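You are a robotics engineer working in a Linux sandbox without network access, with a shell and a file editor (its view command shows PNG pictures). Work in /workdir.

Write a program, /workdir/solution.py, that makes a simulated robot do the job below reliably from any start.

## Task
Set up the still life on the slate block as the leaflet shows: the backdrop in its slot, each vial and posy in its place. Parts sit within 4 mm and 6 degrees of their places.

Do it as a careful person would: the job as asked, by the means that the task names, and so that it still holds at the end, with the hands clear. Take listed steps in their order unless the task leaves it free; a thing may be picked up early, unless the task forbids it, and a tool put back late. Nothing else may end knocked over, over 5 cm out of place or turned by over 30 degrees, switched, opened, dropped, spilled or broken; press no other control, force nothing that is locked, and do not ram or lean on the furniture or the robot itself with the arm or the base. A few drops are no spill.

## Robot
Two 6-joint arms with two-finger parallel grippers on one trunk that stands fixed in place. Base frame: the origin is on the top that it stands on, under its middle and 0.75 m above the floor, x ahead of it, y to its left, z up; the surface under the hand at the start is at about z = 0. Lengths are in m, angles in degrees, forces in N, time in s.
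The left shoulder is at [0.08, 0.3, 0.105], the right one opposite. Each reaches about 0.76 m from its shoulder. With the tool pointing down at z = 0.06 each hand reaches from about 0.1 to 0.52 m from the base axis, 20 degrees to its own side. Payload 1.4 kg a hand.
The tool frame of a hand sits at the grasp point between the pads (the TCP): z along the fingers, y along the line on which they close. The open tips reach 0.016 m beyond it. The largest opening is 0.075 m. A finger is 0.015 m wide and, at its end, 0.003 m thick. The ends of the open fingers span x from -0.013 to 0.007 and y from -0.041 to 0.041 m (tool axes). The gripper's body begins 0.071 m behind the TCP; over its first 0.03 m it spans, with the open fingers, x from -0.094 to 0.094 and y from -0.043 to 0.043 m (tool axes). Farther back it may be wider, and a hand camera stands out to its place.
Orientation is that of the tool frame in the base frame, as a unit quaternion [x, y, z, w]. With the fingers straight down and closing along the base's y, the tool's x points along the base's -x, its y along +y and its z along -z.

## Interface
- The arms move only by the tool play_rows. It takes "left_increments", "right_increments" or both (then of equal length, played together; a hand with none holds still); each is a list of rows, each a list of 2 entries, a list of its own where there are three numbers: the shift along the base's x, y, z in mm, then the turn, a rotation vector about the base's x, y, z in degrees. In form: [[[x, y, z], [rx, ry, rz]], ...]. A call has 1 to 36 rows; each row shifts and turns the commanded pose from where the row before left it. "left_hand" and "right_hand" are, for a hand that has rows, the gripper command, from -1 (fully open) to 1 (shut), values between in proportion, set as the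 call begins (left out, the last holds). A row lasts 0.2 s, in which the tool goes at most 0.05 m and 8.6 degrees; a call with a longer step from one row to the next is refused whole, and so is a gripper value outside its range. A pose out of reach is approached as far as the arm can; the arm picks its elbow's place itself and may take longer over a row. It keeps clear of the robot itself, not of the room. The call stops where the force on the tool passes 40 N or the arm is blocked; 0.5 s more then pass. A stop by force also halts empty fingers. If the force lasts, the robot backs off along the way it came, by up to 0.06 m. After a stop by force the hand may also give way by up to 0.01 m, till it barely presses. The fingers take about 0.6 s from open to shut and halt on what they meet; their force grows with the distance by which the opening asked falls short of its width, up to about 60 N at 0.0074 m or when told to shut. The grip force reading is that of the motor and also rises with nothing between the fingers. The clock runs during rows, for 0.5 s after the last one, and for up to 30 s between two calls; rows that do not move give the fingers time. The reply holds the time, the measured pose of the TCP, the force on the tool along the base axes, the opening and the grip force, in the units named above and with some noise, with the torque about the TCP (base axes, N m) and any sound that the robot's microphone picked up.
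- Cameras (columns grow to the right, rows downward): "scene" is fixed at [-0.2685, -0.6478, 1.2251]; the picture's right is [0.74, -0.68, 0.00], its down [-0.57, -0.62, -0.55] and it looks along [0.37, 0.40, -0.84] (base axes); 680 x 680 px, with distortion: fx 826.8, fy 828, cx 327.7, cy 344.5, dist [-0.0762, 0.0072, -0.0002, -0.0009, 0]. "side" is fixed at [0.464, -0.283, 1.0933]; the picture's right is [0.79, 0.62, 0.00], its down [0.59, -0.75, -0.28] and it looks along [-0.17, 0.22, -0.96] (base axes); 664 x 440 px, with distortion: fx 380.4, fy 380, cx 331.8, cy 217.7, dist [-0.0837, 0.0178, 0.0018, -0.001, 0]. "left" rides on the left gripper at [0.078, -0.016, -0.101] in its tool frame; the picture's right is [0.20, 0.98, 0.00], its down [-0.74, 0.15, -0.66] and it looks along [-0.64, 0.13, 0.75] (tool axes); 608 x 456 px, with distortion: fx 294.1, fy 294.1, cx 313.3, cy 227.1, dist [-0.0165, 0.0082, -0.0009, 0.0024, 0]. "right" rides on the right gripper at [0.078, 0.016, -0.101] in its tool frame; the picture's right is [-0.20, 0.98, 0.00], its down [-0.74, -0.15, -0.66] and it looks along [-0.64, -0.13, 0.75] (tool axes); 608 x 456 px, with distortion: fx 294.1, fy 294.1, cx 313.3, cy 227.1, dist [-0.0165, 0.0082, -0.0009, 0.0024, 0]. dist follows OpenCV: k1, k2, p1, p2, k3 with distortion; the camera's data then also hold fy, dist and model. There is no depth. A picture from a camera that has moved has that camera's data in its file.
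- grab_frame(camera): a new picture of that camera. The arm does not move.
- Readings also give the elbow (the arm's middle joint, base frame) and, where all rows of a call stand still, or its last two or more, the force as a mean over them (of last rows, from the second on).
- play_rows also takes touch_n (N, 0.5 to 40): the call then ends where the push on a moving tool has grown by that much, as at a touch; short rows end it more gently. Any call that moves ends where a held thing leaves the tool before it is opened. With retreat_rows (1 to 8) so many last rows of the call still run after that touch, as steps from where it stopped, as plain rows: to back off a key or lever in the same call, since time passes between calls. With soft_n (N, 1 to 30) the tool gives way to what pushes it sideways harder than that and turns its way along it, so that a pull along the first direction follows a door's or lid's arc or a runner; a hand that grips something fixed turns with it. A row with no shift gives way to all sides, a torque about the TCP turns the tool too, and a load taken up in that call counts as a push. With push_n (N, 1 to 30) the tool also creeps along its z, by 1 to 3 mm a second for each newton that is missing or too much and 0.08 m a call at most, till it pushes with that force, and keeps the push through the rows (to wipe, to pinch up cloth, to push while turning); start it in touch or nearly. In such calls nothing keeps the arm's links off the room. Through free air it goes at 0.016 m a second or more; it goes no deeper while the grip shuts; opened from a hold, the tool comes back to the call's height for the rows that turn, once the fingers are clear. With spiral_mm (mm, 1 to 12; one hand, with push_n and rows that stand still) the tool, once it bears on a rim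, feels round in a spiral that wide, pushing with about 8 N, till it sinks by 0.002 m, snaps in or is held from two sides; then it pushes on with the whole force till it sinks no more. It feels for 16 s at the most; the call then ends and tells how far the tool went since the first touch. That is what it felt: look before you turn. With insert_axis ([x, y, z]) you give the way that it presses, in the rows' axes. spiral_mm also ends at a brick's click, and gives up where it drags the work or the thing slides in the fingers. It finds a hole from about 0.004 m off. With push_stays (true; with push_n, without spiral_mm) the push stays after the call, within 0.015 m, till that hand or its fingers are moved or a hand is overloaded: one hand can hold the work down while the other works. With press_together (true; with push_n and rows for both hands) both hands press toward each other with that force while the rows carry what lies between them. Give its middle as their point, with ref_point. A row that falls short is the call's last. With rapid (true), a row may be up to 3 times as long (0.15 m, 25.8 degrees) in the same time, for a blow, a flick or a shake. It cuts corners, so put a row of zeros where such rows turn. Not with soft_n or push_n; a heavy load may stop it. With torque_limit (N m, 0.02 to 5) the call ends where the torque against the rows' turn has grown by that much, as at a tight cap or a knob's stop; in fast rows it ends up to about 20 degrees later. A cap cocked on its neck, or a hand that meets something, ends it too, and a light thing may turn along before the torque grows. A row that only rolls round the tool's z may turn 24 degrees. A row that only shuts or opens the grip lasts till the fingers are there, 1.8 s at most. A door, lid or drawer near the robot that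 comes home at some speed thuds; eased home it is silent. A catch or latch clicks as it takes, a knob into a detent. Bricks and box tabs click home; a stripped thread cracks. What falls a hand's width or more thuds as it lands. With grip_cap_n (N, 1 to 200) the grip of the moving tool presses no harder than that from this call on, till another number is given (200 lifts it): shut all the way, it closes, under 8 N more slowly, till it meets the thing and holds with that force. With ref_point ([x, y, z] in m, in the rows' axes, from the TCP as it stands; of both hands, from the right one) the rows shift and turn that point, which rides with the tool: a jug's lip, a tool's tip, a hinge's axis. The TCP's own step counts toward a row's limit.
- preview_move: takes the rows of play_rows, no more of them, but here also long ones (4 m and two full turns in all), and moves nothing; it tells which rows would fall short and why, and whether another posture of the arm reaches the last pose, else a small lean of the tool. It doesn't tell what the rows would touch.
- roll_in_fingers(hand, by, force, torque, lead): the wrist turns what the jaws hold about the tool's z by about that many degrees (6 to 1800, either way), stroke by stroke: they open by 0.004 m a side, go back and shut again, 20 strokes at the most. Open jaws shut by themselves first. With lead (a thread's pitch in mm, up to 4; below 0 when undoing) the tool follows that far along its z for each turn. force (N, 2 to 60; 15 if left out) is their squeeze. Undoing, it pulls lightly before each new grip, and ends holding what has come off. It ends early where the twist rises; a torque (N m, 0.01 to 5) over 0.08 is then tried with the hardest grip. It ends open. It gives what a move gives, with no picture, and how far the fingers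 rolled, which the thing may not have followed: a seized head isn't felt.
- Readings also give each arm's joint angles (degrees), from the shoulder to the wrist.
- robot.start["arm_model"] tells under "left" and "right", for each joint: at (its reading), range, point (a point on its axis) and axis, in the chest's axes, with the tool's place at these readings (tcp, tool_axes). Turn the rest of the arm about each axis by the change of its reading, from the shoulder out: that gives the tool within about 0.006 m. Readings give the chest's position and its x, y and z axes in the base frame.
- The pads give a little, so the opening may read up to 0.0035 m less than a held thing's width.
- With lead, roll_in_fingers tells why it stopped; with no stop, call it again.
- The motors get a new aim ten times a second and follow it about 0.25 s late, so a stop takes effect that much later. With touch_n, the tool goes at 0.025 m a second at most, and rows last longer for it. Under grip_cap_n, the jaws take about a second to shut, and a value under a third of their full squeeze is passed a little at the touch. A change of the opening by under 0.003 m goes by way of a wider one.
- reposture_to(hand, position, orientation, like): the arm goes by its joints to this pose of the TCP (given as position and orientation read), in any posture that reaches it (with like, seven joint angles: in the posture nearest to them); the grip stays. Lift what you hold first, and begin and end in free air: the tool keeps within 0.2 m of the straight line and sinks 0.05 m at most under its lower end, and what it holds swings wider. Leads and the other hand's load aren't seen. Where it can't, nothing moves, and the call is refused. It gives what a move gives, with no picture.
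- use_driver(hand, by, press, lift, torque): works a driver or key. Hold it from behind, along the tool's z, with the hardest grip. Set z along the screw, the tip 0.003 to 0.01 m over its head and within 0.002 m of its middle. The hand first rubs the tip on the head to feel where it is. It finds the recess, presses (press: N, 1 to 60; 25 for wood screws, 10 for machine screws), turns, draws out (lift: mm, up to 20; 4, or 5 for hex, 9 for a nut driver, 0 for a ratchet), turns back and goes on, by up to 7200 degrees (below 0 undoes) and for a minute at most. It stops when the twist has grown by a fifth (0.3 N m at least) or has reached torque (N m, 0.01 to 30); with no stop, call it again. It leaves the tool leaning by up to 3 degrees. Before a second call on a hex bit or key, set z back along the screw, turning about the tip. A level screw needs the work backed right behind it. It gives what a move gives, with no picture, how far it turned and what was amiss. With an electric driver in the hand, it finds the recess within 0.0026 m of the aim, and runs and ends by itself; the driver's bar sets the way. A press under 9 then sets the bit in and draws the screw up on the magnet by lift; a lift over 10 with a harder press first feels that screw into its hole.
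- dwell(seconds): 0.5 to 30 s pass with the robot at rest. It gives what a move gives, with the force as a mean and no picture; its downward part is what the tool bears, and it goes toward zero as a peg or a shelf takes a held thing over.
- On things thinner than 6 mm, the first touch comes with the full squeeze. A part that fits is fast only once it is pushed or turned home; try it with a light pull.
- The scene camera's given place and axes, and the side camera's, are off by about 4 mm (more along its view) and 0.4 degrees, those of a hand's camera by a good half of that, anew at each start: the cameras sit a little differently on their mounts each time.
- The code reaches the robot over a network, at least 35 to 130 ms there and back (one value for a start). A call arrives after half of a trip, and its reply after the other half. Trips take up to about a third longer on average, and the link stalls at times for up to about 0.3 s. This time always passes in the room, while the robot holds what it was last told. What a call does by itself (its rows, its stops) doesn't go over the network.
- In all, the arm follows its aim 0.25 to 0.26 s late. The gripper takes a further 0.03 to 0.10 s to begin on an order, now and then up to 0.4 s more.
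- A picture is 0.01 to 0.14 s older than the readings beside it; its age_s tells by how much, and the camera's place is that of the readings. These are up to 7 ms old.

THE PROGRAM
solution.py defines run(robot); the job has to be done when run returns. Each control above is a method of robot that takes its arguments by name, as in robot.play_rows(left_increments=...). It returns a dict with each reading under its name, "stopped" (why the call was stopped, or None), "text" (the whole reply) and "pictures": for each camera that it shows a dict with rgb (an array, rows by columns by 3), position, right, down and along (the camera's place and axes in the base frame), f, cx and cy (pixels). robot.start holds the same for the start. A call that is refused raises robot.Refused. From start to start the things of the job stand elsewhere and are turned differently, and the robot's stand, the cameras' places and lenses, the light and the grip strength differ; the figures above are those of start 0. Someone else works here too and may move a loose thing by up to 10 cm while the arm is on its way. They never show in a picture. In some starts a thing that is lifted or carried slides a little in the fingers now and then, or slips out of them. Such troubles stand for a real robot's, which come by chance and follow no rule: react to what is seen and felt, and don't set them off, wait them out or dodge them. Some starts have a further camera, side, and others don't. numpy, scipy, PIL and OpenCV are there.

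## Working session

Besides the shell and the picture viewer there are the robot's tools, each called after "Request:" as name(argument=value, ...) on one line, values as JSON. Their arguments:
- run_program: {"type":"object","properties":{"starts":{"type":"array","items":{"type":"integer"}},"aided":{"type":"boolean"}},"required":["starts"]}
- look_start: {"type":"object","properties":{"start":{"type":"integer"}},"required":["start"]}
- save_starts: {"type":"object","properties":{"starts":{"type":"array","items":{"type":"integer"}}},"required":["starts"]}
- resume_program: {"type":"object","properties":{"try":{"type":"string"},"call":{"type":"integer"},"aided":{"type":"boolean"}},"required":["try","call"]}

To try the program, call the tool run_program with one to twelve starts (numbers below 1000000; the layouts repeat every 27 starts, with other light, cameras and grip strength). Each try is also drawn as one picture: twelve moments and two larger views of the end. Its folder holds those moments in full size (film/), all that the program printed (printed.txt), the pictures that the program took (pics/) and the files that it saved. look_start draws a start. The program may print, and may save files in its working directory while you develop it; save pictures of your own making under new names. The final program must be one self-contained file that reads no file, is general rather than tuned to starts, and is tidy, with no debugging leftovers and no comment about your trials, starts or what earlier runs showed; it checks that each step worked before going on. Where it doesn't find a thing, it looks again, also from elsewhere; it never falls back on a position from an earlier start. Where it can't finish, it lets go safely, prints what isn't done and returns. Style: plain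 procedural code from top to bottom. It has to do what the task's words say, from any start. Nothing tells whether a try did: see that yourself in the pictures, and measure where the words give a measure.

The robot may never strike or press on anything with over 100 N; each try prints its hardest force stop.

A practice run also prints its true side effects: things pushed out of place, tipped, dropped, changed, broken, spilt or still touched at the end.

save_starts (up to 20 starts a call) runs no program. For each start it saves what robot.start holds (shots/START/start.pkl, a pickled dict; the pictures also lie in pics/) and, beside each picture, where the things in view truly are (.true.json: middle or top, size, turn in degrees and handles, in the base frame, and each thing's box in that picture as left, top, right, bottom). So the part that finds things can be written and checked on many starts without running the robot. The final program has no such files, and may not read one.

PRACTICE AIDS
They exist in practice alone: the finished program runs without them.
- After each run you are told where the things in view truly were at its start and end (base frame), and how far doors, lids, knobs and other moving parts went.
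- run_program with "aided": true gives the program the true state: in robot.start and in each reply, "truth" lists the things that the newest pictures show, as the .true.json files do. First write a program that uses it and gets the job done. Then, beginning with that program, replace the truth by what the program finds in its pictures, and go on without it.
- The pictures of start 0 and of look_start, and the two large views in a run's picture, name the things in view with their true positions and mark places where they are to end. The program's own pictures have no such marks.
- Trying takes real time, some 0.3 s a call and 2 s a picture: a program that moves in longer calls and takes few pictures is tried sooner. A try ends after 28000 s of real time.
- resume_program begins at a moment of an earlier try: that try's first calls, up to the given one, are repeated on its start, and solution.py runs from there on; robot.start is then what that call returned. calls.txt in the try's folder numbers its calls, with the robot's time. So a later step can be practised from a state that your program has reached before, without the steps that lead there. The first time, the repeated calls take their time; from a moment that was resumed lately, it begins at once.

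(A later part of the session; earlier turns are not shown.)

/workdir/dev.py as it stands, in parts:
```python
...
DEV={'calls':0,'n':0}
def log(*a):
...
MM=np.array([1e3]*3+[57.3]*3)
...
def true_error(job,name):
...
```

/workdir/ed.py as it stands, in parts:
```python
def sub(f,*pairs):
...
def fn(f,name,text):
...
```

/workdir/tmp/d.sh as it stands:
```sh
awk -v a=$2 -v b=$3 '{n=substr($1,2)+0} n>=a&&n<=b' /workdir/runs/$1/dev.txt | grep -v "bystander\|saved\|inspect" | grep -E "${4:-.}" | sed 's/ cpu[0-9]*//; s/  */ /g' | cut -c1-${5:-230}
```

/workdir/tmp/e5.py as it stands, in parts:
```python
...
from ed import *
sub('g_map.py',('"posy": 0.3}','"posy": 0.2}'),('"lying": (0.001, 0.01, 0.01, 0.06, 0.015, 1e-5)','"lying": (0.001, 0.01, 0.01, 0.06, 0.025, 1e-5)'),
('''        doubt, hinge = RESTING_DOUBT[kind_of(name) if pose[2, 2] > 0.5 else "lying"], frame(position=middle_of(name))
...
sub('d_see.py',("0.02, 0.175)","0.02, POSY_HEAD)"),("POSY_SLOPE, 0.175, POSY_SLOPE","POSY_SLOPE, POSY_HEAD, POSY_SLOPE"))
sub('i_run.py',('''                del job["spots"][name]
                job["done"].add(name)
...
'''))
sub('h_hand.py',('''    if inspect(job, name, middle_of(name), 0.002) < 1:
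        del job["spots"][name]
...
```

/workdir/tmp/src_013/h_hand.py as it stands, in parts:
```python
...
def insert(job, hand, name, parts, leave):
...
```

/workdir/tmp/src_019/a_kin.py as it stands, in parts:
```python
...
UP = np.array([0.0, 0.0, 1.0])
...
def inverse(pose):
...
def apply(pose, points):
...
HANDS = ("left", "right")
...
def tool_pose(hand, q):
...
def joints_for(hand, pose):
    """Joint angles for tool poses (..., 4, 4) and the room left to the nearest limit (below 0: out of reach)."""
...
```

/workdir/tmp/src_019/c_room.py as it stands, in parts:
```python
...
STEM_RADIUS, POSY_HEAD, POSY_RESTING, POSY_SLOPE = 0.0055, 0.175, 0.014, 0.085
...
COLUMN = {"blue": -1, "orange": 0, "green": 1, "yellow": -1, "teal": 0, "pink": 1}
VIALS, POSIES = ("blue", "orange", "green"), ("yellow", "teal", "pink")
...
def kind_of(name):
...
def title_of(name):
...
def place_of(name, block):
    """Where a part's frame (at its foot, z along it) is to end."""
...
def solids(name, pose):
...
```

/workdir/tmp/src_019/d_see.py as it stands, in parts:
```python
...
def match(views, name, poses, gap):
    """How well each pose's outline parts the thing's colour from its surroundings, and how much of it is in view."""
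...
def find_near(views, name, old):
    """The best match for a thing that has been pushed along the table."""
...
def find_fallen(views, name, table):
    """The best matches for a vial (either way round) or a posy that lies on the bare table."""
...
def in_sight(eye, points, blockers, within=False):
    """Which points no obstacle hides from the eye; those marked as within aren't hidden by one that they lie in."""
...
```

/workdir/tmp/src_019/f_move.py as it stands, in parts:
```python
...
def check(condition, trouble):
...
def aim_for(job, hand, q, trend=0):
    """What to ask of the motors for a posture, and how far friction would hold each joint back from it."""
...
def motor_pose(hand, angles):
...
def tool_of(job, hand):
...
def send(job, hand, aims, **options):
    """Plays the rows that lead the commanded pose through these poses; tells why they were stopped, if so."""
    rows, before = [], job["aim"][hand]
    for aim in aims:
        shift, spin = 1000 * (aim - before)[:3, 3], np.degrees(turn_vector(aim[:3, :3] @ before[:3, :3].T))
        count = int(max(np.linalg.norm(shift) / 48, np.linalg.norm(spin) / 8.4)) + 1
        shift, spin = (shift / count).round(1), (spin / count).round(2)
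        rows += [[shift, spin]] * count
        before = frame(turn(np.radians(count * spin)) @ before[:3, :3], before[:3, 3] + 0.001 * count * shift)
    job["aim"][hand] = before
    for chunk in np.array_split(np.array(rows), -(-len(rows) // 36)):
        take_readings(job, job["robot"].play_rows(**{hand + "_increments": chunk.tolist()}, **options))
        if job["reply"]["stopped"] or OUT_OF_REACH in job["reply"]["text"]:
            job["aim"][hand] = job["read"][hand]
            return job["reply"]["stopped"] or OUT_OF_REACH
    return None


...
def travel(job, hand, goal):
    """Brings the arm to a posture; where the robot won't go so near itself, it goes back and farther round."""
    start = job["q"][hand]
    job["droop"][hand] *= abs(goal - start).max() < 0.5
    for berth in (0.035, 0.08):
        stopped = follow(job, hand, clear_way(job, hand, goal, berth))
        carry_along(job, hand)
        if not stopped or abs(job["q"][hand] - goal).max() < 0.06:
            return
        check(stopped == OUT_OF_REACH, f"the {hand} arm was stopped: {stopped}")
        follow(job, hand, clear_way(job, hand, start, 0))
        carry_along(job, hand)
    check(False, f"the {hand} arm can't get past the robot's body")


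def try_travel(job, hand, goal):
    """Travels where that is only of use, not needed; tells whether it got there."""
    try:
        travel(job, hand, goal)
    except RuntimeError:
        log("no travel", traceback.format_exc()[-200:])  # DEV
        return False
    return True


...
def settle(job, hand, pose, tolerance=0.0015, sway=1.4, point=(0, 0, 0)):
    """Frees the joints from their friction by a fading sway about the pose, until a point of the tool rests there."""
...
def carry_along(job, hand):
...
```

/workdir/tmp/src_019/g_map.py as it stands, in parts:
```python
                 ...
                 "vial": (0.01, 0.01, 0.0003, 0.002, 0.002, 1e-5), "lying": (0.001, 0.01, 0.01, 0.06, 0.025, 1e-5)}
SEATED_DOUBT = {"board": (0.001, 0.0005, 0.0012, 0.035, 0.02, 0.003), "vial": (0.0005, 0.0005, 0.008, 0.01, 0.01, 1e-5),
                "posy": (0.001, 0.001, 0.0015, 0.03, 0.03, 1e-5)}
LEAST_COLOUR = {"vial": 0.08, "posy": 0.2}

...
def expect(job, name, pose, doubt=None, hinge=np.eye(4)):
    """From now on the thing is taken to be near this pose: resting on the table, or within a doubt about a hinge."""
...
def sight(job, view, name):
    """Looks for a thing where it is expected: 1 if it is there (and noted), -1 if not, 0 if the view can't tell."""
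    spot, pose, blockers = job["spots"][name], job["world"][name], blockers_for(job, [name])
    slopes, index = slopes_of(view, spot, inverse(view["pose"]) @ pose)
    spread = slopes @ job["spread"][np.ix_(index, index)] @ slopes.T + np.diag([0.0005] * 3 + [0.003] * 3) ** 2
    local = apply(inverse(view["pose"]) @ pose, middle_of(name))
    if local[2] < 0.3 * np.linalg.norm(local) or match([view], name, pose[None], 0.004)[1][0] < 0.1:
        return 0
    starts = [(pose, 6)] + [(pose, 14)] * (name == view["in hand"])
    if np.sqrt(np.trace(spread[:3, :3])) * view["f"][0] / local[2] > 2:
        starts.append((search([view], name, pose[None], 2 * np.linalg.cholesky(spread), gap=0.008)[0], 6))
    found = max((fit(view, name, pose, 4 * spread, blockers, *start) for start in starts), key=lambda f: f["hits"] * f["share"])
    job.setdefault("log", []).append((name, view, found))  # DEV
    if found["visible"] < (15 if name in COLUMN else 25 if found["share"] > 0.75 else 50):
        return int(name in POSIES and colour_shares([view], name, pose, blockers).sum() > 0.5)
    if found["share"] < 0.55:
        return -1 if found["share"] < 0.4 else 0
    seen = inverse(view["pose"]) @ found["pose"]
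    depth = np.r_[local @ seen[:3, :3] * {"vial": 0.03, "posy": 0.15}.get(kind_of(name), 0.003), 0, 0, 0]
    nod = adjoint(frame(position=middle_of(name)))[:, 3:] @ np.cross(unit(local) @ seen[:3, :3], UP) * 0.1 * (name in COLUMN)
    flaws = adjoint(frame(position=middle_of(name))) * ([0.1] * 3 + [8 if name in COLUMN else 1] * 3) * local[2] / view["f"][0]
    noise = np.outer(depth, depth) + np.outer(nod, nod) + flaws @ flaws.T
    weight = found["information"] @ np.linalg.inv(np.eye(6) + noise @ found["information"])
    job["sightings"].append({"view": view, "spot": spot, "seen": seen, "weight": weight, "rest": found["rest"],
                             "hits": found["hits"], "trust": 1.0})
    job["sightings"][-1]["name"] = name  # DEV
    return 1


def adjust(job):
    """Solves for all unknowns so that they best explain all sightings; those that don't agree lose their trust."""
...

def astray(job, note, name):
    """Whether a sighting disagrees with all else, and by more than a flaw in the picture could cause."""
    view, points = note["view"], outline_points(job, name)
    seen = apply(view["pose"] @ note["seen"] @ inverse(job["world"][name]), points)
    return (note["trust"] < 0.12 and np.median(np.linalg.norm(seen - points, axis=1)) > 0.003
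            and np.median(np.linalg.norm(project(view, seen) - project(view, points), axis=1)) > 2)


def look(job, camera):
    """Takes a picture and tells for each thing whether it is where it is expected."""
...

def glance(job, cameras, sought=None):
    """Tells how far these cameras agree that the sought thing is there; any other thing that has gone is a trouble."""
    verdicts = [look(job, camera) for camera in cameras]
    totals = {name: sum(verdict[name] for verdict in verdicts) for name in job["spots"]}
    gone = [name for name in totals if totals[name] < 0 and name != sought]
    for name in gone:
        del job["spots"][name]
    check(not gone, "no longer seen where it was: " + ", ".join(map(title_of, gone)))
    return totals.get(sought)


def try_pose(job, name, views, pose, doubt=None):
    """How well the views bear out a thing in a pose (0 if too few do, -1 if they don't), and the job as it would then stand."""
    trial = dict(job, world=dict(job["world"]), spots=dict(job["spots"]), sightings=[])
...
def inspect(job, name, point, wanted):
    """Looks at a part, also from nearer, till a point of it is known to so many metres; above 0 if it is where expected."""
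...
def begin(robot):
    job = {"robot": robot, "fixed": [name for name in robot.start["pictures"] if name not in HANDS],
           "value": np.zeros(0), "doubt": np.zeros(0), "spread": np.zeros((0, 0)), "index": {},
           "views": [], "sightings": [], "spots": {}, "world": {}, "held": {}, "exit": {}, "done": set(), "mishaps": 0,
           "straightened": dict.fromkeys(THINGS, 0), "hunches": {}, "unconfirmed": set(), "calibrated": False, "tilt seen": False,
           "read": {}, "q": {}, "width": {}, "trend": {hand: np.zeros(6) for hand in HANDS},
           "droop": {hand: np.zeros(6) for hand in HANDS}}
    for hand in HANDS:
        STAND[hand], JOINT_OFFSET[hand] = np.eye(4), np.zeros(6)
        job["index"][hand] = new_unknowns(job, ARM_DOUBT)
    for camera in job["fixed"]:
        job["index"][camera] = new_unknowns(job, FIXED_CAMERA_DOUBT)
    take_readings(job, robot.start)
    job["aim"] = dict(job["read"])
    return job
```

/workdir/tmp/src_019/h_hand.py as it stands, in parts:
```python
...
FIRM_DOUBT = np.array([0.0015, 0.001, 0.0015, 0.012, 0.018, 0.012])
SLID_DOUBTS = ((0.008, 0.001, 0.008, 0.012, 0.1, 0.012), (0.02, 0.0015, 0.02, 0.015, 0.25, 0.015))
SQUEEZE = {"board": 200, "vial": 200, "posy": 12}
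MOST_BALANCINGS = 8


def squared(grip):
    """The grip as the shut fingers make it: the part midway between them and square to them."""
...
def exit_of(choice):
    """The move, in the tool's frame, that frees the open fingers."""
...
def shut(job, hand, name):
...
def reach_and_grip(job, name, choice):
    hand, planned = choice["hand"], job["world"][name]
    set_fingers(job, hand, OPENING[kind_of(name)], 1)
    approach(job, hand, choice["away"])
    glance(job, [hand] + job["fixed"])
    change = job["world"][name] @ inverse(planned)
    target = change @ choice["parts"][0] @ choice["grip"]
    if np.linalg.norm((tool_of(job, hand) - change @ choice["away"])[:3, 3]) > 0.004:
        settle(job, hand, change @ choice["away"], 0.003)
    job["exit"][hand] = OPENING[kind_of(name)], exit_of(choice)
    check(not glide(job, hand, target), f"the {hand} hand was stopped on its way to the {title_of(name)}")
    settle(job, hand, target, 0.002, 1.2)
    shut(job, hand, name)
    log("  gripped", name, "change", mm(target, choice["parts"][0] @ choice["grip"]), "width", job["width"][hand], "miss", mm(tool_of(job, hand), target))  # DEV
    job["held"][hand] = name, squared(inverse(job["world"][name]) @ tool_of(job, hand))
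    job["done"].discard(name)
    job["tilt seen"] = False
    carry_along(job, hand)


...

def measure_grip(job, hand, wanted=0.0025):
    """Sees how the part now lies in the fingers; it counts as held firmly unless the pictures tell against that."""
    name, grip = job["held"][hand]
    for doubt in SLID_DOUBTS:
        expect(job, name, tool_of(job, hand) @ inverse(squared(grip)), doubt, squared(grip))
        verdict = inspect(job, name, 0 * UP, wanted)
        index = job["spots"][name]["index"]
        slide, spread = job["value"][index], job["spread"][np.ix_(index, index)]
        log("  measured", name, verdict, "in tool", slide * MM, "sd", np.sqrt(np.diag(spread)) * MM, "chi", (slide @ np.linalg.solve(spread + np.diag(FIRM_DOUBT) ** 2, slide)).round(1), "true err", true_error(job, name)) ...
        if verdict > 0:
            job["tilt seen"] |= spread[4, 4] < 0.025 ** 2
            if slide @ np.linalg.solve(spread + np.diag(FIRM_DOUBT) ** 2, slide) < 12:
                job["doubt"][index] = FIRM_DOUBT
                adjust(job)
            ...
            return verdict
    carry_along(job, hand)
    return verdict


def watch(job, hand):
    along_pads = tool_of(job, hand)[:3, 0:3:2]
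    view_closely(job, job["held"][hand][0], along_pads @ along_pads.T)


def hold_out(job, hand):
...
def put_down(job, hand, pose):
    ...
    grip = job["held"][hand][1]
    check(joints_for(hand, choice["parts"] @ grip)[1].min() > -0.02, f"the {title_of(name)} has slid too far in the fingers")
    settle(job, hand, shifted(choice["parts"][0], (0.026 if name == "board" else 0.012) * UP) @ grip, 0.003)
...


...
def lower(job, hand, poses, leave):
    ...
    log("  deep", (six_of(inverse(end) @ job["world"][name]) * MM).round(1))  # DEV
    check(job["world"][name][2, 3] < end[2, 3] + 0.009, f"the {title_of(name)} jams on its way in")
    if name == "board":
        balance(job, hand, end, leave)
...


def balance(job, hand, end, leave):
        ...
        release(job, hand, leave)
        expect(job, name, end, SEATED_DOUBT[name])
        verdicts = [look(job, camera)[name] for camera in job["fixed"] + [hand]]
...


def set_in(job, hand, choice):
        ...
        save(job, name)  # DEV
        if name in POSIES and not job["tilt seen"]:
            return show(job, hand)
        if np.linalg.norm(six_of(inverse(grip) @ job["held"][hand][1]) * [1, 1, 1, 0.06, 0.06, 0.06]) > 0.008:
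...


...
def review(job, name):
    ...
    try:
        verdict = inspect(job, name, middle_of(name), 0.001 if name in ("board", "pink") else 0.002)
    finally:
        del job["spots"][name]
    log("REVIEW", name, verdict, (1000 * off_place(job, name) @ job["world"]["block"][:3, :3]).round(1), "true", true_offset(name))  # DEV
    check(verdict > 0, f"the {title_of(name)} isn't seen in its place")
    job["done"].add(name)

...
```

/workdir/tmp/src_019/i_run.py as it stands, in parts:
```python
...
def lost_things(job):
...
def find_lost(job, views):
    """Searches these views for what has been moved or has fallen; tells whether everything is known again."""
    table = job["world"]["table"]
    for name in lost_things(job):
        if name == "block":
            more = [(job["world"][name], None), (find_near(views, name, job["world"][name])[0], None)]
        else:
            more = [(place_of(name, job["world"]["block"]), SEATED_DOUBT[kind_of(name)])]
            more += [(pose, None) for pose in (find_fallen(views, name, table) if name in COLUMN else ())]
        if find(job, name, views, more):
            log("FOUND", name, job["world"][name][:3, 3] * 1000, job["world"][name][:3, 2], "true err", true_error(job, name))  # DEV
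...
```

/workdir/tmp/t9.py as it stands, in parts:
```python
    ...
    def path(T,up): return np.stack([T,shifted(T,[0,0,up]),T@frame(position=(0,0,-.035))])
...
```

View /workdir/tmp/ov.png

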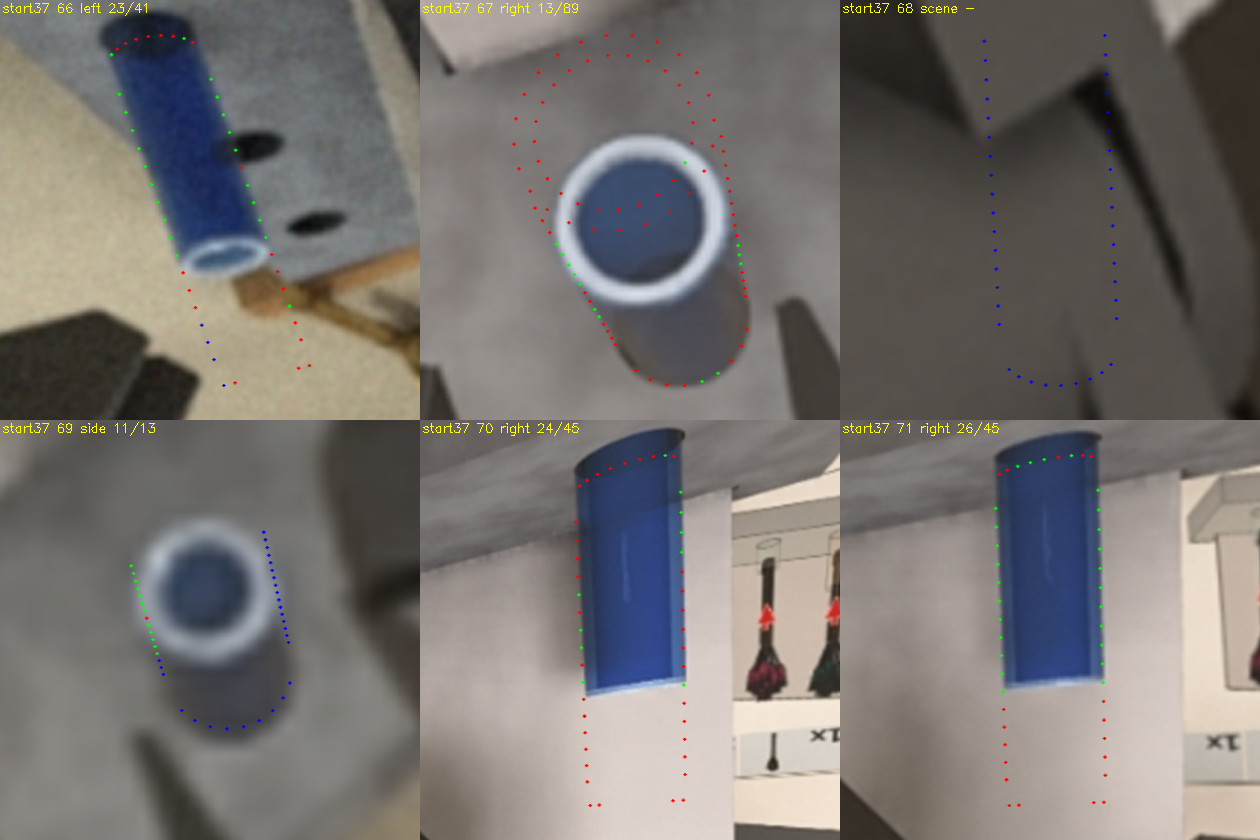

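```bash
cd /workdir && cat > tmp/e20.py <<'EOF'
import sys; sys.path.insert(0,'/workdir')
from ed import *
sub('g_map.py',
('''SEATED_DOUBT = {"board": (0.001, 0.0005, 0.0012, 0.035, 0.02, 0.003), "vial": (0.0005, 0.0005, 0.008, 0.01, 0.01, 1e-5),
                "posy": (0.001, 0.001, 0.0015, 0.03, 0.03, 1e-5)}
''','''# How a part may stand in its opening: in any way, and when it has sunk home.
SEATED_DOUBT = {"board": (0.0015, 0.0005, 0.003, 0.035, 0.03, 0.003), "vial": (0.0005, 0.0005, 0.003, 0.01, 0.01, 1e-5),
                "posy": (0.001, 0.001, 0.0015, 0.03, 0.03, 1e-5)}
HOME_DOUBT = {"board": (0.0006, 0.0005, 0.0005, 0.035, 0.004, 0.003), "vial": (0.0005, 0.0005, 0.0008, 0.01, 0.01, 1e-5),
              "posy": SEATED_DOUBT["posy"]}
'''),
('''    if local[2] < 0.3 * np.linalg.norm(local) or match([view], name, pose[None], 0.004)[1][0] < 0.1:
        return 0
''','''    edge_on = name == view["in hand"] == "board"
    if edge_on or local[2] < 0.3 * np.linalg.norm(local) or match([view], name, pose[None], 0.004)[1][0] < 0.1:
        return 0
'''),
('''def astray(job''','''def within(job, name, doubt):
    """Whether the pictures allow that a thing is within this smaller doubt of where it was expected."""
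    index = job["spots"][name]["index"]
    offset = job["value"][index]
    return offset @ np.linalg.solve(job["spread"][np.ix_(index, index)] + np.diag(doubt) ** 2, offset) < 12


def narrow(job, name, doubt):
    job["doubt"][job["spots"][name]["index"]] = doubt
    adjust(job)


def astray(job'''),
('''"calibrated": False, "tilt seen": False,
           "read": {}, "q": {}, "width": {},''','''"calibrated": False,
           "grip known": False, "grip shown": False, "adrift": set(), "read": {}, "q": {}, "width": {},
          '''),
('''for hand in HANDS},
           "droop"''','''for hand in HANDS}, "droop"'''))
fn('g_map.py','glance','''
def glance(job, cameras, sought=None):
    """Tells how far these cameras agree that the sought thing is there; any other thing that has gone is a trouble."""
    verdicts = [look(job, camera) for camera in cameras]
    totals = {name: sum(verdict[name] for verdict in verdicts) for name in job["spots"]}
    missed = [name for name in totals if totals[name] < 0 and name != sought]
    verdicts += [look(job, camera) for camera in job["fixed"] if missed and camera not in cameras]
    gone = [name for name in missed if sum(verdict[name] for verdict in verdicts) < 0]
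    for name in gone:
        del job["spots"][name]
    check(not gone, "no longer seen where it was: " + ", ".join(map(title_of, gone)))
    return totals.get(sought)
''')
sub('f_move.py',
('''            job["aim"][hand] = job["read"][hand]
''','''            job["aim"][hand] = job["read"][hand]
            job["adrift"].add(hand)
'''),
('''        if not stopped or abs(job["q"][hand] - goal).max() < 0.06:
''','''        if not stopped and hand in job["adrift"]:
            regain_aim(job, hand, goal)
        if not stopped or abs(job["q"][hand] - goal).max() < 0.06:
'''),
('''def try_travel(''','''def regain_aim(job, hand, posture):
    """After a call has ended early the commanded pose is in doubt; swayed free of friction, the arm shows it."""
    job["adrift"].discard(hand)
    settle(job, hand, tool_pose(hand, posture), np.inf)
    job["droop"][hand] = np.zeros(6)
    job["aim"][hand] = motor_pose(hand, aim_for(job, hand, job["q"][hand])[0])


def try_travel('''))
sub('h_hand.py',
('''    settle(job, hand, target, 0.002, 1.2)
    shut(''','''    settle(job, hand, target, 0.002, 1.2)
    check(np.linalg.norm((tool_of(job, hand) - target)[:3, 3]) < 0.008, f"the {hand} hand doesn't get to the {title_of(name)}")
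    shut('''),
('''    job["tilt seen"] = False
''','''    job["grip known"], job["grip shown"] = name not in POSIES, False
'''),
('''    watch(job, hand)
    measure_grip(job, hand, 0.0015)
    job["tilt seen"] = True
''','''    watch(job, hand)
    job["grip shown"] = False
    measure_grip(job, hand, 0.0015)
    job["grip shown"] = True
'''),
('''        if name in POSIES and not job["tilt seen"]:
''','''        if not job["grip known"] and not job["grip shown"]:
'''),
('''    check(joints_for(hand, choice["parts"] @ grip)[1].min() > -0.02, f"the''','''    poses = np.array([*choice["parts"] @ grip, choice["parts"][0] @ grip @ exit_of(choice)])
    check(joints_for(hand, poses)[1].min() > -0.01, f"the'''),
('''    check(job["world"][name][2, 3] < end[2, 3] + 0.009, f"the {title_of(name)} jams on its way in")
''','''    least, most = SEATED_HEIGHT[kind_of(name)]
    check(least < job["world"][name][2, 3] - end[2, 3] < most, f"the {title_of(name)} doesn't come to rest on its seat")
'''),
('''MOST_BALANCINGS = 8
''','''SEATED_HEIGHT = {"board": (-0.003, 0.0055), "vial": (-0.004, 0.007), "posy": (-0.009, 0.009)}
MOST_BALANCINGS = 8
'''),
('expect(job, name, end, SEATED_DOUBT[name])','expect(job, name, end, HOME_DOUBT[name])'),
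('''0.001 if name in ("board", "pink") else 0.002)
''','''0.001 if name in ("board", "pink") else 0.002)
        log("  wide", name, job["value"][job["spots"][name]["index"]] * MM, within(job, name, HOME_DOUBT[kind_of(name)]))  # DEV
        if within(job, name, HOME_DOUBT[kind_of(name)]):
            narrow(job, name, HOME_DOUBT[kind_of(name)])
'''))
fn('h_hand.py','measure_grip','''
def measure_grip(job, hand, wanted):
    """Sees how the part now lies in the fingers; it counts as held firmly unless the pictures tell against that."""
    name, grip = job["held"][hand]
    for doubt in SLID_DOUBTS:
        expect(job, name, tool_of(job, hand) @ inverse(squared(grip)), doubt, squared(grip))
        verdict = inspect(job, name, 0 * UP, wanted)
        blur = np.sqrt(np.diag(job["spread"])[job["spots"][name]["index"]])
        log("  measured", name, verdict, "in tool", job["value"][job["spots"][name]["index"]] * MM, "sd", blur * MM, "firm" if within(job, name, FIRM_DOUBT) else "SLID", "true err", true_error(job, name))  # DEV
        if verdict > 0:
            firm, sharp = within(job, name, FIRM_DOUBT), blur[4] < 0.025 if name in POSIES else blur[:3].max() < 0.002
            job["grip known"] = sharp or (firm and job["grip known"])
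            if firm or (name == "board" and job["grip shown"] and not sharp):
                narrow(job, name, FIRM_DOUBT)
                log("    firm", job["value"][job["spots"][name]["index"]] * MM, "true err", true_error(job, name))  # DEV
            job["held"][hand] = name, inverse(job["world"][name]) @ tool_of(job, hand)
            return verdict
    carry_along(job, hand)
    return verdict
''')
sub('i_run.py',
('''    table = job["world"]["table"]
    for name in lost_things(job):
        if name == "block":
            more = [(job["world"][name], None), (find_near(views, name, job["world"][name])[0], None)]
        else:
            more = [(place_of(name, job["world"]["block"]), SEATED_DOUBT[kind_of(name)])]
            more += [(pose, None) for pose in (find_fallen(views, name, table) if name in COLUMN else ())]
''','''    table, rest = job["world"]["table"], solids("rest", job["world"]["rest"])
    for name in lost_things(job):
        if name == "block":
            more = [(job["world"][name], None), (find_near(views, name, job["world"][name])[0], None)]
        else:
            more = [(place_of(name, job["world"]["block"]), SEATED_DOUBT[kind_of(name)])]
        if name in COLUMN:
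            more += [(pose, None) for pose in find_fallen(views, name, table)
                     if name in VIALS or in_sight(pose[:3, 3], apply(pose, POSY_HEAD * UP), rest)]
'''))
EOF
python tmp/e20.py && python build.py dev.py && grep -n "tilt seen" src/*.py; sed -n '/^def begin/,$p' src/g_map.py; cat fake.py
```

```text
def begin(robot):
    job = {"robot": robot, "fixed": [name for name in robot.start["pictures"] if name not in HANDS],
           "value": np.zeros(0), "doubt": np.zeros(0), "spread": np.zeros((0, 0)), "index": {},
           "views": [], "sightings": [], "spots": {}, "world": {}, "held": {}, "exit": {}, "done": set(), "mishaps": 0,
           "straightened": dict.fromkeys(THINGS, 0), "hunches": {}, "unconfirmed": set(), "calibrated": False,
           "grip known": False, "grip shown": False, "adrift": set(), "read": {}, "q": {}, "width": {},
           "trend": {hand: np.zeros(6) for hand in HANDS}, "droop": {hand: np.zeros(6) for hand in HANDS}}
    for hand in HANDS:
        STAND[hand], JOINT_OFFSET[hand] = np.eye(4), np.zeros(6)
        job["index"][hand] = new_unknowns(job, ARM_DOUBT)
    for camera in job["fixed"]:
        job["index"][camera] = new_unknowns(job, FIXED_CAMERA_DOUBT)
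    take_readings(job, robot.start)
    job["aim"] = dict(job["read"])
    return job
# kinematic stand-in with oracle sight: catches crashes and planning failures
import sys,os; sys.path[:0]=['/workdir']
from tools import load,full_world,LAY
exec(compile(open('/workdir/solution.py').read(),'/workdir/solution.py','exec'))
os.makedirs('/workdir/tmp/dry',exist_ok=True); os.chdir('/workdir/tmp/dry')
class Fake:
    Refused=KeyError
    def __init__(s,n):
        s.start=load(n); s.r={k:v for k,v in s.start.items() if k!='pictures'}; s.W=full_world(n); s.r['stopped']=None; s.r['text']=''; s.pics=0; s.worst=1
        s.T={h:frame(Rotation.from_quat(s.r[h+'_orientation']).as_matrix(),s.r[h+'_position']) for h in HANDS}; s.q={h:motor_angles(h,s.T[h]) for h in HANDS}
    def dwell(s,**kw): return dict(s.r)
    def play_rows(s,**kw):
        for h in HANDS:
            rows=kw.get(h+'_increments',[]); assert len(rows)<=36
            for d,r in rows:
                assert np.linalg.norm(d)<50 and np.linalg.norm(r)<8.6
                s.T[h]=frame(turn(np.radians(r))@s.T[h][:3,:3],s.T[h][:3,3]+np.array(d)/1000); s.r['clock']+=.2
                q=motor_angles(h,s.T[h]); t=weight_torques(h,q); D=STICTION+STICTION_UNDER_LOAD*abs(t); q=q+SAG*t; s.q[h]=np.clip(s.q[h],q-.85*D,q+.85*D)
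            if h+'_hand' in kw: s.r[h+'_width']=(1-kw[h+'_hand'])*.0375 or THICKNESS[kind_of(CUR[0])]-.001
            T=motor_pose(h,s.q[h]); s.r[h+'_position']=T[:3,3]; s.r[h+'_orientation']=Rotation.from_matrix(T[:3,:3]).as_quat()
        s.r['clock']+=.6; return dict(s.r)
STIFFNESS=STIFFNESS*30
CUR=[None]; Wrap=lambda r:r
def save(*a): pass
LOGS=[]
def log(*a): LOGS.append(a)
def take_view(job,name,*a): job['robot'].pics+=1; job['views']=job['views'][-9:]+[dict(name=name,number=job['robot'].pics)]
def follow_bystanders(job): pass
def find_lost(job,views):
    for n in lost_things(job): expect(job,n,job['robot'].W[n])
    return True
def doubt_at(job,name,point): return np.diag([1,.5,.2])*RANDOM.choice((.0009,.003))**2
def find_all(job):
    for n,P in job['robot'].W.items():
        if n in THINGS: expect(job,n,P)
        else: job['world'][n]=P
    return True
def sight(job,v,n): return 1
def adjust(job): pass
def search(v,n,p,*a,**k): return p[0],1
_rg=reach_and_grip
def reach_and_grip(job,name,*a): CUR[0]=name; return _rg(job,name,*a)
_fw=find_way
def find_way(*a):
    t=time.time(); w=_fw(*a)
    if time.time()-t>2 or w is None: print('   slow way %.1fs'%(time.time()-t),CUR,w is not None,sys._getframe(2).f_code.co_name,clearance(a[0],np.array(a[1:3]),*a[3:6])*1000)
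    return w
for s in (LAY[int(sys.argv[1])::2] if len(sys.argv)==2 else map(int,sys.argv[2:])):
    f=Fake(s); t=time.time(); LOGS.clear(); import io,contextlib; o=io.StringIO()
    with contextlib.redirect_stdout(o): run(f)
    print(o.getvalue().strip().split('\n')[-1][:40],o.getvalue().count('slow'),end=' '); print(s,'clock %d pics %d cpu %d plans %d'%(f.r['clock'],f.pics,time.time()-t,sum(a[0]=='PLAN' for a in LOGS)),{str(a[1:]) for a in LOGS if a[0]=='TROUBLE'},'MB',resource.getrusage(0).ru_maxrss//1024,flush=True)
    if sys.argv[1]=='v': [print(*a) for a in LOGS]
```

```bash
cd /workdir && python - <<'EOF'
from ed import *
sub('f_move.py',('job["adrift"].add(hand)','job["adrift"][hand] = not job["reply"]["stopped"]'),('and hand in job["adrift"]:','and job["adrift"][hand]:'),
('job["adrift"].discard(hand)','job["adrift"][hand] = False'),('After a call has ended early the','After a row has fallen short the'))
sub('g_map.py',('"adrift": set(),','"adrift": dict.fromkeys(HANDS, False),'))
EOF
python build.py dev.py; nproc; (OMP_NUM_THREADS=1 timeout 550 python fake.py x 18 19 20 > tmp/f0.txt 2>&1 &) ; OMP_NUM_THREADS=1 timeout 550 python fake.py x 21 23 2 > tmp/f1.txt 2>&1; sleep 20; cat tmp/f0.txt tmp/f1.txt | cut -c1-250
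```

```text
2
The still life is set up. 0 18 clock 799 pics 230 cpu 20 plans 10 set() MB 115
The still life is set up. 0 19 clock 892 pics 283 cpu 24 plans 13 set() MB 175
The still life is set up. 0 20 clock 969 pics 287 cpu 34 plans 13 set() MB 175
The still life is set up. 0 21 clock 912 pics 280 cpu 35 plans 13 set() MB 174
The still life is set up. 0 23 clock 804 pics 243 cpu 25 plans 11 set() MB 174
The still life is set up. 0 2 clock 832 pics 265 cpu 30 plans 13 set() MB 174
```

Request:
run_program(starts=[45,46,47,48,50,29,43,56], aided=true)

```text
start 45: the program ran to its end; ended at 894 s after 454 calls; force stops 0; side effects: none; picture: runs/020_start45/film.png
truly, at the start (base frame, m): slate block middle [0.426, -0.118, 0.015], turned -81.0 degrees; backdrop board middle [0.552, 0.207, 0.116], turned -126.0 degrees; short glass vial middle [0.489, 0.095, 0.028], turned -78.0 degrees; pink dried posy middle [0.366, -0.383, 0.02], turned -104.0 degrees; medium glass vial middle [0.327, -0.11, 0.036], turned 161.0 degrees; yellow dried posy middle [0.298, -0.367, 0.02], turned -104.0 degrees; tall glass vial middle [0.45, 0.16, 0.044], turned -83.0 degrees; teal dried posy middle [0.434, -0.4, 0.02], turned -104.0 degrees; stem rest middle [0.384, -0.31, 0.007], turned -104.0 degrees; slotted block middle [0.554, 0.206, 0.013], turned -126.0 degrees; still life leaflet middle [0.626, -0.099, 0.133], turned -90.0 degrees
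truly, at the end (base frame, m): slate block middle [0.426, -0.118, 0.015], turned -81.0 degrees; backdrop board middle [0.456, -0.113, 0.118], turned 99.0 degrees; short glass vial middle [0.418, -0.185, 0.036], turned 1.0 degrees; pink dried posy middle [0.42, -0.185, 0.118], turned 81.0 degrees; medium glass vial middle [0.398, -0.056, 0.044], turned 163.0 degrees; yellow dried posy middle [0.398, -0.056, 0.118], turned -21.0 degrees; tall glass vial middle [0.408, -0.121, 0.052], turned -120.0 degrees; teal dried posy middle [0.407, -0.121, 0.118], turned 88.0 degrees; stem rest middle [0.384, -0.31, 0.007], turned -104.0 degrees; slotted block middle [0.568, 0.196, 0.013], turned -129.0 degrees
The still life is set up.

start 46: the program ran to its end; ended at 1169 s after 602 calls; force stops 0; side effects: none; picture: runs/020_start46/film.png
truly, at the start (base frame, m): slate block middle [0.275, -0.107, 0.015], turned 133.0 degrees; backdrop board middle [0.472, 0.219, 0.116], turned -82.0 degrees; short glass vial middle [0.347, 0.139, 0.028], turned 126.0 degrees; pink dried posy middle [0.366, -0.387, 0.02], turned -105.0 degrees; medium glass vial middle [0.602, 0.157, 0.036], turned -163.0 degrees; yellow dried posy middle [0.299, -0.369, 0.02], turned -105.0 degrees; tall glass vial middle [0.352, 0.241, 0.044], turned -77.0 degrees; teal dried posy middle [0.434, -0.405, 0.02], turned -105.0 degrees; stem rest middle [0.386, -0.314, 0.007], turned -105.0 degrees; slotted block middle [0.474, 0.219, 0.013], turned -82.0 degrees; still life leaflet middle [0.611, -0.134, 0.133], turned -93.0 degrees
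truly, at the end (base frame, m): slate block middle [0.275, -0.107, 0.015], turned 133.0 degrees; backdrop board middle [0.252, -0.127, 0.118], turned -47.0 degrees; short glass vial middle [0.244, -0.047, 0.036], turned 62.0 degrees; pink dried posy middle [0.245, -0.048, 0.118], turned -125.0 degrees; medium glass vial middle [0.332, -0.142, 0.044], turned 85.0 degrees; yellow dried posy middle [0.332, -0.142, 0.118], turned -120.0 degrees; tall glass vial middle [0.288, -0.094, 0.052], turned -118.0 degrees; teal dried posy middle [0.289, -0.095, 0.118], turned -124.0 degrees; stem rest middle [0.386, -0.314, 0.007], turned -105.0 degrees; slotted block middle [0.468, 0.217, 0.013], turned -82.0 degrees; still life leaflet middle [0.611, -0.134, 0.133], turned -93.0 degrees
The still life is set up.

start 47: the program ran to its end; ended at 965 s after 519 calls; force stops 0; side effects: none; picture: runs/020_start47/film.png
truly, at the start (base frame, m): slate block middle [0.342, -0.146, 0.015], turned 9.0 degrees; backdrop board middle [0.245, 0.117, 0.116], turned -36.0 degrees; short glass vial middle [0.173, -0.212, 0.028], turned 72.0 degrees; pink dried posy middle [0.533, -0.437, 0.02], turned -48.0 degrees; medium glass vial middle [0.192, 0.044, 0.036], turned 33.0 degrees; yellow dried posy middle [0.481, -0.484, 0.02], turned -48.0 degrees; tall glass vial middle [0.12, 0.003, 0.044], turned -50.0 degrees; teal dried posy middle [0.584, -0.39, 0.02], turned -48.0 degrees; slotted block middle [0.246, 0.119, 0.013], turned -36.0 degrees; stem rest middle [0.482, -0.382, 0.007], turned -48.0 degrees; still life leaflet middle [0.568, 0.025, 0.133], turned -43.0 degrees
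truly, at the end (base frame, m): slate block middle [0.342, -0.146, 0.015], turned 9.0 degrees; backdrop board middle [0.337, -0.116, 0.118], turned 9.0 degrees; short glass vial middle [0.409, -0.154, 0.036], turned 59.0 degrees; pink dried posy middle [0.409, -0.155, 0.118], turned 93.0 degrees; medium glass vial middle [0.28, -0.174, 0.044], turned 4.0 degrees; yellow dried posy middle [0.279, -0.175, 0.118], turned 66.0 degrees; tall glass vial middle [0.344, -0.164, 0.052], turned -108.0 degrees; teal dried posy middle [0.345, -0.163, 0.118], turned 93.0 degrees; slotted block middle [0.246, 0.119, 0.013], turned -36.0 degrees; stem rest middle [0.482, -0.382, 0.007], turned -48.0 degrees
The still life is set up.

start 48: the program ran to its end; ended at 1147 s after 560 calls; force stops 0; side effects: none; picture: runs/020_start48/film.png
truly, at the start (base frame, m): slate block middle [0.365, -0.2, 0.015], turned 9.0 degrees; backdrop board middle [0.262, 0.159, 0.116], turned -12.0 degrees; short glass vial middle [0.03, -0.093, 0.028], turned 122.0 degrees; pink dried posy middle [0.48, -0.476, 0.02], turned -32.0 degrees; medium glass vial middle [0.271, -0.33, 0.036], turned 117.0 degrees; yellow dried posy middle [0.443, -0.535, 0.02], turned -32.0 degrees; tall glass vial middle [0.167, 0.071, 0.044], turned -32.0 degrees; teal dried posy middle [0.517, -0.416, 0.02], turned -32.0 degrees; slotted block middle [0.263, 0.161, 0.013], turned -12.0 degrees; stem rest middle [0.416, -0.436, 0.007], turned -32.0 degrees; still life leaflet middle [0.571, -0.067, 0.133], turned -43.0 degrees
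truly, at the end (base frame, m): slate block middle [0.365, -0.2, 0.015], turned 9.0 degrees; backdrop board middle [0.359, -0.169, 0.118], turned -171.0 degrees; short glass vial middle [0.432, -0.207, 0.036], turned 65.0 degrees; pink dried posy middle [0.433, -0.207, 0.118], turned 91.0 degrees; medium glass vial middle [0.304, -0.229, 0.044], turned 138.0 degrees; yellow dried posy middle [0.306, -0.228, 0.118], turned 57.0 degrees; tall glass vial middle [0.368, -0.217, 0.052], turned -70.0 degrees; teal dried posy middle [0.368, -0.219, 0.118], turned 82.0 degrees; slotted block middle [0.263, 0.161, 0.013], turned -12.0 degrees; stem rest middle [0.416, -0.436, 0.007], turned -32.0 degrees; still life leaflet middle [0.571, -0.067, 0.133], turned -43.0 degrees
The still life is set up.

start 50: the program ran to its end; ended at 1141 s after 560 calls; force stops 0; side effects: none; picture: runs/020_start50/film.png
truly, at the start (base frame, m): slate block middle [0.267, -0.055, 0.015], turned 5.0 degrees; backdrop board middle [0.493, 0.079, 0.116], turned -64.0 degrees; short glass vial middle [0.365, 0.127, 0.028], turned 52.0 degrees; pink dried posy middle [0.327, -0.432, 0.02], turned -69.0 degrees; medium glass vial middle [0.341, -0.152, 0.036], turned -113.0 degrees; yellow dried posy middle [0.261, -0.457, 0.02], turned -69.0 degrees; tall glass vial middle [0.285, 0.186, 0.044], turned -84.0 degrees; teal dried posy middle [0.392, -0.407, 0.02], turned -69.0 degrees; stem rest middle [0.3, -0.362, 0.007], turned -69.0 degrees; slotted block middle [0.494, 0.08, 0.013], turned -64.0 degrees; clear pane middle [0.276, 0.663, 0.095], turned -90.0 degrees; slotted block middle [0.277, 0.663, 0.013], turned -90.0 degrees; still life leaflet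 middle [0.622, -0.25, 0.133], turned -87.0 degrees
truly, at the end (base frame, m): slate block middle [0.267, -0.055, 0.015], turned 5.0 degrees; backdrop board middle [0.264, -0.024, 0.118], turned 5.0 degrees; short glass vial middle [0.334, -0.067, 0.036], turned 161.0 degrees; pink dried posy middle [0.327, -0.432, 0.02], turned -61.0 degrees; medium glass vial middle [0.204, -0.079, 0.044], turned -120.0 degrees; yellow dried posy middle [0.203, -0.077, 0.118], turned 29.0 degrees; tall glass vial middle [0.269, -0.073, 0.052], turned -23.0 degrees; teal dried posy middle [0.369, 0.025, 0.015], turned 32.0 degrees; stem rest middle [0.3, -0.362, 0.007], turned -69.0 degrees; still life leaflet middle [0.622, -0.25, 0.133], turned -87.0 degrees; slotted block middle [0.493, 0.08, 0.013], turned -64.0 degrees
the right hand has no hold of the teal posy
the right hand doesn't get to the pink posy
the right hand doesn't get to the pink posy
the right hand doesn't get to the pink posy
the right hand doesn't get to the pink posy
the right hand doesn't get to the pink posy
the right hand doesn't get to the pink posy
the right hand doesn't get to the pink posy
the right hand doesn't get to the pink posy
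the right hand doesn't get to the pink posy
the right hand doesn't get to the pink posy
Not in its place: teal posy, pink posy

start 29: the program ran to its end; ended at 1108 s after 553 calls; force stops 0; side effects: none; picture: runs/020_start29/film.png
truly, at the start (base frame, m): slate block middle [0.196, -0.172, 0.015], turned 116.0 degrees; backdrop board middle [0.286, 0.146, 0.116], turned -12.0 degrees; short glass vial middle [0.419, -0.075, 0.028], turned -178.0 degrees; pink dried posy middle [0.489, -0.436, 0.02], turned -14.0 degrees; medium glass vial middle [0.36, -0.073, 0.036], turned -41.0 degrees; yellow dried posy middle [0.472, -0.504, 0.02], turned -14.0 degrees; tall glass vial middle [0.099, 0.067, 0.044], turned -41.0 degrees; teal dried posy middle [0.506, -0.368, 0.02], turned -14.0 degrees; slotted block middle [0.286, 0.148, 0.013], turned -12.0 degrees; stem rest middle [0.416, -0.418, 0.007], turned -14.0 degrees; still life leaflet middle [0.56, -0.025, 0.133], turned -44.0 degrees
truly, at the end (base frame, m): slate block middle [0.196, -0.171, 0.015], turned 116.0 degrees; backdrop board middle [0.167, -0.184, 0.118], turned -64.0 degrees; short glass vial middle [0.183, -0.106, 0.036], turned 44.0 degrees; pink dried posy middle [0.182, -0.106, 0.118], turned -129.0 degrees; medium glass vial middle [0.24, -0.222, 0.044], turned -110.0 degrees; yellow dried posy middle [0.24, -0.224, 0.118], turned -135.0 degrees; tall glass vial middle [0.212, -0.164, 0.052], turned -27.0 degrees; teal dried posy middle [0.211, -0.164, 0.118], turned -130.0 degrees; slotted block middle [0.282, 0.138, 0.013], turned -17.0 degrees; stem rest middle [0.416, -0.418, 0.007], turned -14.0 degrees; still life leaflet middle [0.56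, -0.025, 0.133], turned -44.0 degrees
The still life is set up.

start 43: the program ran to its end; ended at 1174 s after 614 calls; force stops 0; side effects: none; picture: runs/020_start43/film.png
truly, at the start (base frame, m): slate block middle [0.198, -0.12, 0.015], turned 127.0 degrees; backdrop board middle [0.367, 0.211, 0.116], turned -85.0 degrees; short glass vial middle [0.302, 0.337, 0.028], turned 17.0 degrees; pink dried posy middle [0.275, -0.407, 0.02], turned -72.0 degrees; medium glass vial middle [0.116, 0.044, 0.036], turned -123.0 degrees; yellow dried posy middle [0.209, -0.428, 0.02], turned -72.0 degrees; tall glass vial middle [0.181, 0.127, 0.044], turned -90.0 degrees; teal dried posy middle [0.342, -0.386, 0.02], turned -72.0 degrees; slotted block middle [0.367, 0.21, 0.013], turned -85.0 degrees; stem rest middle [0.253, -0.335, 0.007], turned -72.0 degrees; still life leaflet middle [0.517, -0.118, 0.133], turned -87.0 degrees
truly, at the end (base frame, m): slate block middle [0.198, -0.12, 0.015], turned 127.0 degrees; backdrop board middle [0.173, -0.138, 0.118], turned -53.0 degrees; short glass vial middle [0.174, -0.057, 0.036], turned -54.0 degrees; pink dried posy middle [0.173, -0.057, 0.118], turned -137.0 degrees; medium glass vial middle [0.252, -0.161, 0.044], turned -81.0 degrees; yellow dried posy middle [0.253, -0.161, 0.118], turned -125.0 degrees; tall glass vial middle [0.213, -0.109, 0.052], turned -108.0 degrees; teal dried posy middle [0.214, -0.11, 0.118], turned -137.0 degrees; stem rest middle [0.253, -0.335, 0.007], turned -72.0 degrees; slotted block middle [0.366, 0.209, 0.013], turned -86.0 degrees; still life leaflet middle [0.517, -0.118, 0.133], turned -87.0 degrees
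The still life is set up.

start 56: the program ran to its end; ended at 1005 s after 506 calls; force stops 0; side effects: none; picture: runs/020_start56/film.png
truly, at the start (base frame, m): slate block middle [0.196, -0.172, 0.015], turned 116.0 degrees; backdrop board middle [0.286, 0.146, 0.116], turned -12.0 degrees; short glass vial middle [0.419, -0.075, 0.028], turned -178.0 degrees; pink dried posy middle [0.489, -0.436, 0.02], turned -14.0 degrees; medium glass vial middle [0.36, -0.073, 0.036], turned -41.0 degrees; yellow dried posy middle [0.472, -0.504, 0.02], turned -14.0 degrees; tall glass vial middle [0.099, 0.067, 0.044], turned -41.0 degrees; teal dried posy middle [0.506, -0.368, 0.02], turned -14.0 degrees; slotted block middle [0.286, 0.148, 0.013], turned -12.0 degrees; stem rest middle [0.416, -0.418, 0.007], turned -14.0 degrees; still life leaflet middle [0.56, -0.025, 0.133], turned -44.0 degrees
truly, at the end (base frame, m): slate block middle [0.196, -0.171, 0.015], turned 116.0 degrees; backdrop board middle [0.168, -0.184, 0.118], turned -64.0 degrees; short glass vial middle [0.183, -0.105, 0.036], turned 41.0 degrees; pink dried posy middle [0.44, -0.487, 0.02], turned -126.0 degrees; medium glass vial middle [0.24, -0.222, 0.044], turned -124.0 degrees; yellow dried posy middle [0.242, -0.22, 0.118], turned -124.0 degrees; tall glass vial middle [0.212, -0.163, 0.052], turned -27.0 degrees; teal dried posy middle [0.211, -0.162, 0.118], turned -136.0 degrees; slotted block middle [0.286, 0.148, 0.013], turned -12.0 degrees; stem rest middle [0.416, -0.418, 0.007], turned -14.0 degrees; still life leaflet middle [0.56, -0.025, 0.133], turned -44.0 degrees
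no longer seen where it was: pink posy
no grip brings the pink posy to its place
no grip brings the pink posy to its place
no grip brings the pink posy to its place
no grip brings the pink posy to its place
no grip brings the pink posy to its place
no grip brings the pink posy to its place
no grip brings the pink posy to its place
no grip brings the pink posy to its place
no grip brings the pink posy to its place
no grip brings the pink posy to its place
no grip brings the pink posy to its place
Not in its place: pink posy
```

```bash
cd /workdir; sh tmp/d.sh 020_start50 280 420 "." 200 | head -70
```

```text
[290 559s] measured yellow 3 in tool [ 0.09 0.74 0.18 -0.02 1.33 -0.16] sd [5.41 0.51 0.86 0.68 0.5 0.28] firm true err [ 0.9 -0.9 1.3] tilt 1.5/1
[290 559s] firm [-0. 0.75 0.09 -0.01 1.08 -0.21] true err [ 0.8 -0.9 1.4] tilt 1.3/1
[295 576s] OFFER yellow 1 (4, 0) 1.0 [0.8 0.2 6.4] [ 0.7 -0.2 -3.3] [ 1.7 -1. -6.9] [ 0.1 -0.7 -15.4] true off [-0.7 1.7 51. ] tilt 1
[299 576s] measured yellow 3 in tool [-0.03 0.85 0.23 -0.03 0.31 -0.15] sd [7.94 0.5 1.1 0.68 0.51 0.27] firm true err [ 0.4 -1. 0.6] tilt 0.6/1
[299 576s] firm [-0.02 0.85 0.2 -0.03 0.25 -0.16] true err [ 0.4 -1. 0.6] tilt 0.5/1
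[300 584s] deep [-1.3 1.6 2.1 -0.2 0.2 0.2]
[301 587s] rest [ 0.7 1. 1.8 0.1 -0.1 -0. ] true off [-0.8 0.7 2. ] tilt 0
[308 593s] wide yellow [ 0.04 1.16 0. -0.04 0.09 0. ] True
[308 593s] REVIEW yellow 4 [0.2 1.2 0. ] true [-0.7 1.7 0. ] tilt 0
[308 593s] PLAN teal 0.013 right (-6,102,100) [0.31 0.12 0.01]
[323 628s] gripped teal change [ 0. -0.2 0. -0. -0. -0. ] width 0.0058 miss [-0.1 0.8 0.5 -0. -0. -0. ]
[326 643s] STOPPED stopped in row 24 (right hand): the held thing left the tool; the commanded pose is now the measured one
[326 643s] TROUBLE the right hand has no hold of the teal posy ['work_on', 'bring', 'put_down', 'approach', 'travel', 'carry_along'] 
[331 645s] try teal [424. -67. 5.] [-0.52 0.85 0.08] [1, 1, 0, 0]
[331 645s] try teal [419. -71. 20.] [-0.48 0.88 0. ] [1, 1, 0, 0]
[331 645s] FOUND teal [423.78 -65.86 4.48] [-0.5 0.86 0.09] true err [ 3.4 -0.6 -1.4] tilt 85.0/85
[340 665s] confirmed teal true err [-0.5 -0.4 -0.2] tilt 84.7/85
[340 665s] PLAN pink 0.017 right (-6,104,82) None
[359 710s] TROUBLE the right hand doesn't get to the pink posy ['work_on', 'bring', 'reach_and_grip'] 
[363 719s] PLAN pink 0.016 right (-6,104,82) None
[381 756s] TROUBLE the right hand doesn't get to the pink posy ['work_on', 'bring', 'reach_and_grip'] 
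[385 765s] PLAN pink 0.015 right (-6,82,72) None
[403 803s] TROUBLE the right hand doesn't get to the pink posy ['work_on', 'bring', 'reach_and_grip'] 
[407 812s] PLAN pink 0.015 right (-6,104,82) None
```

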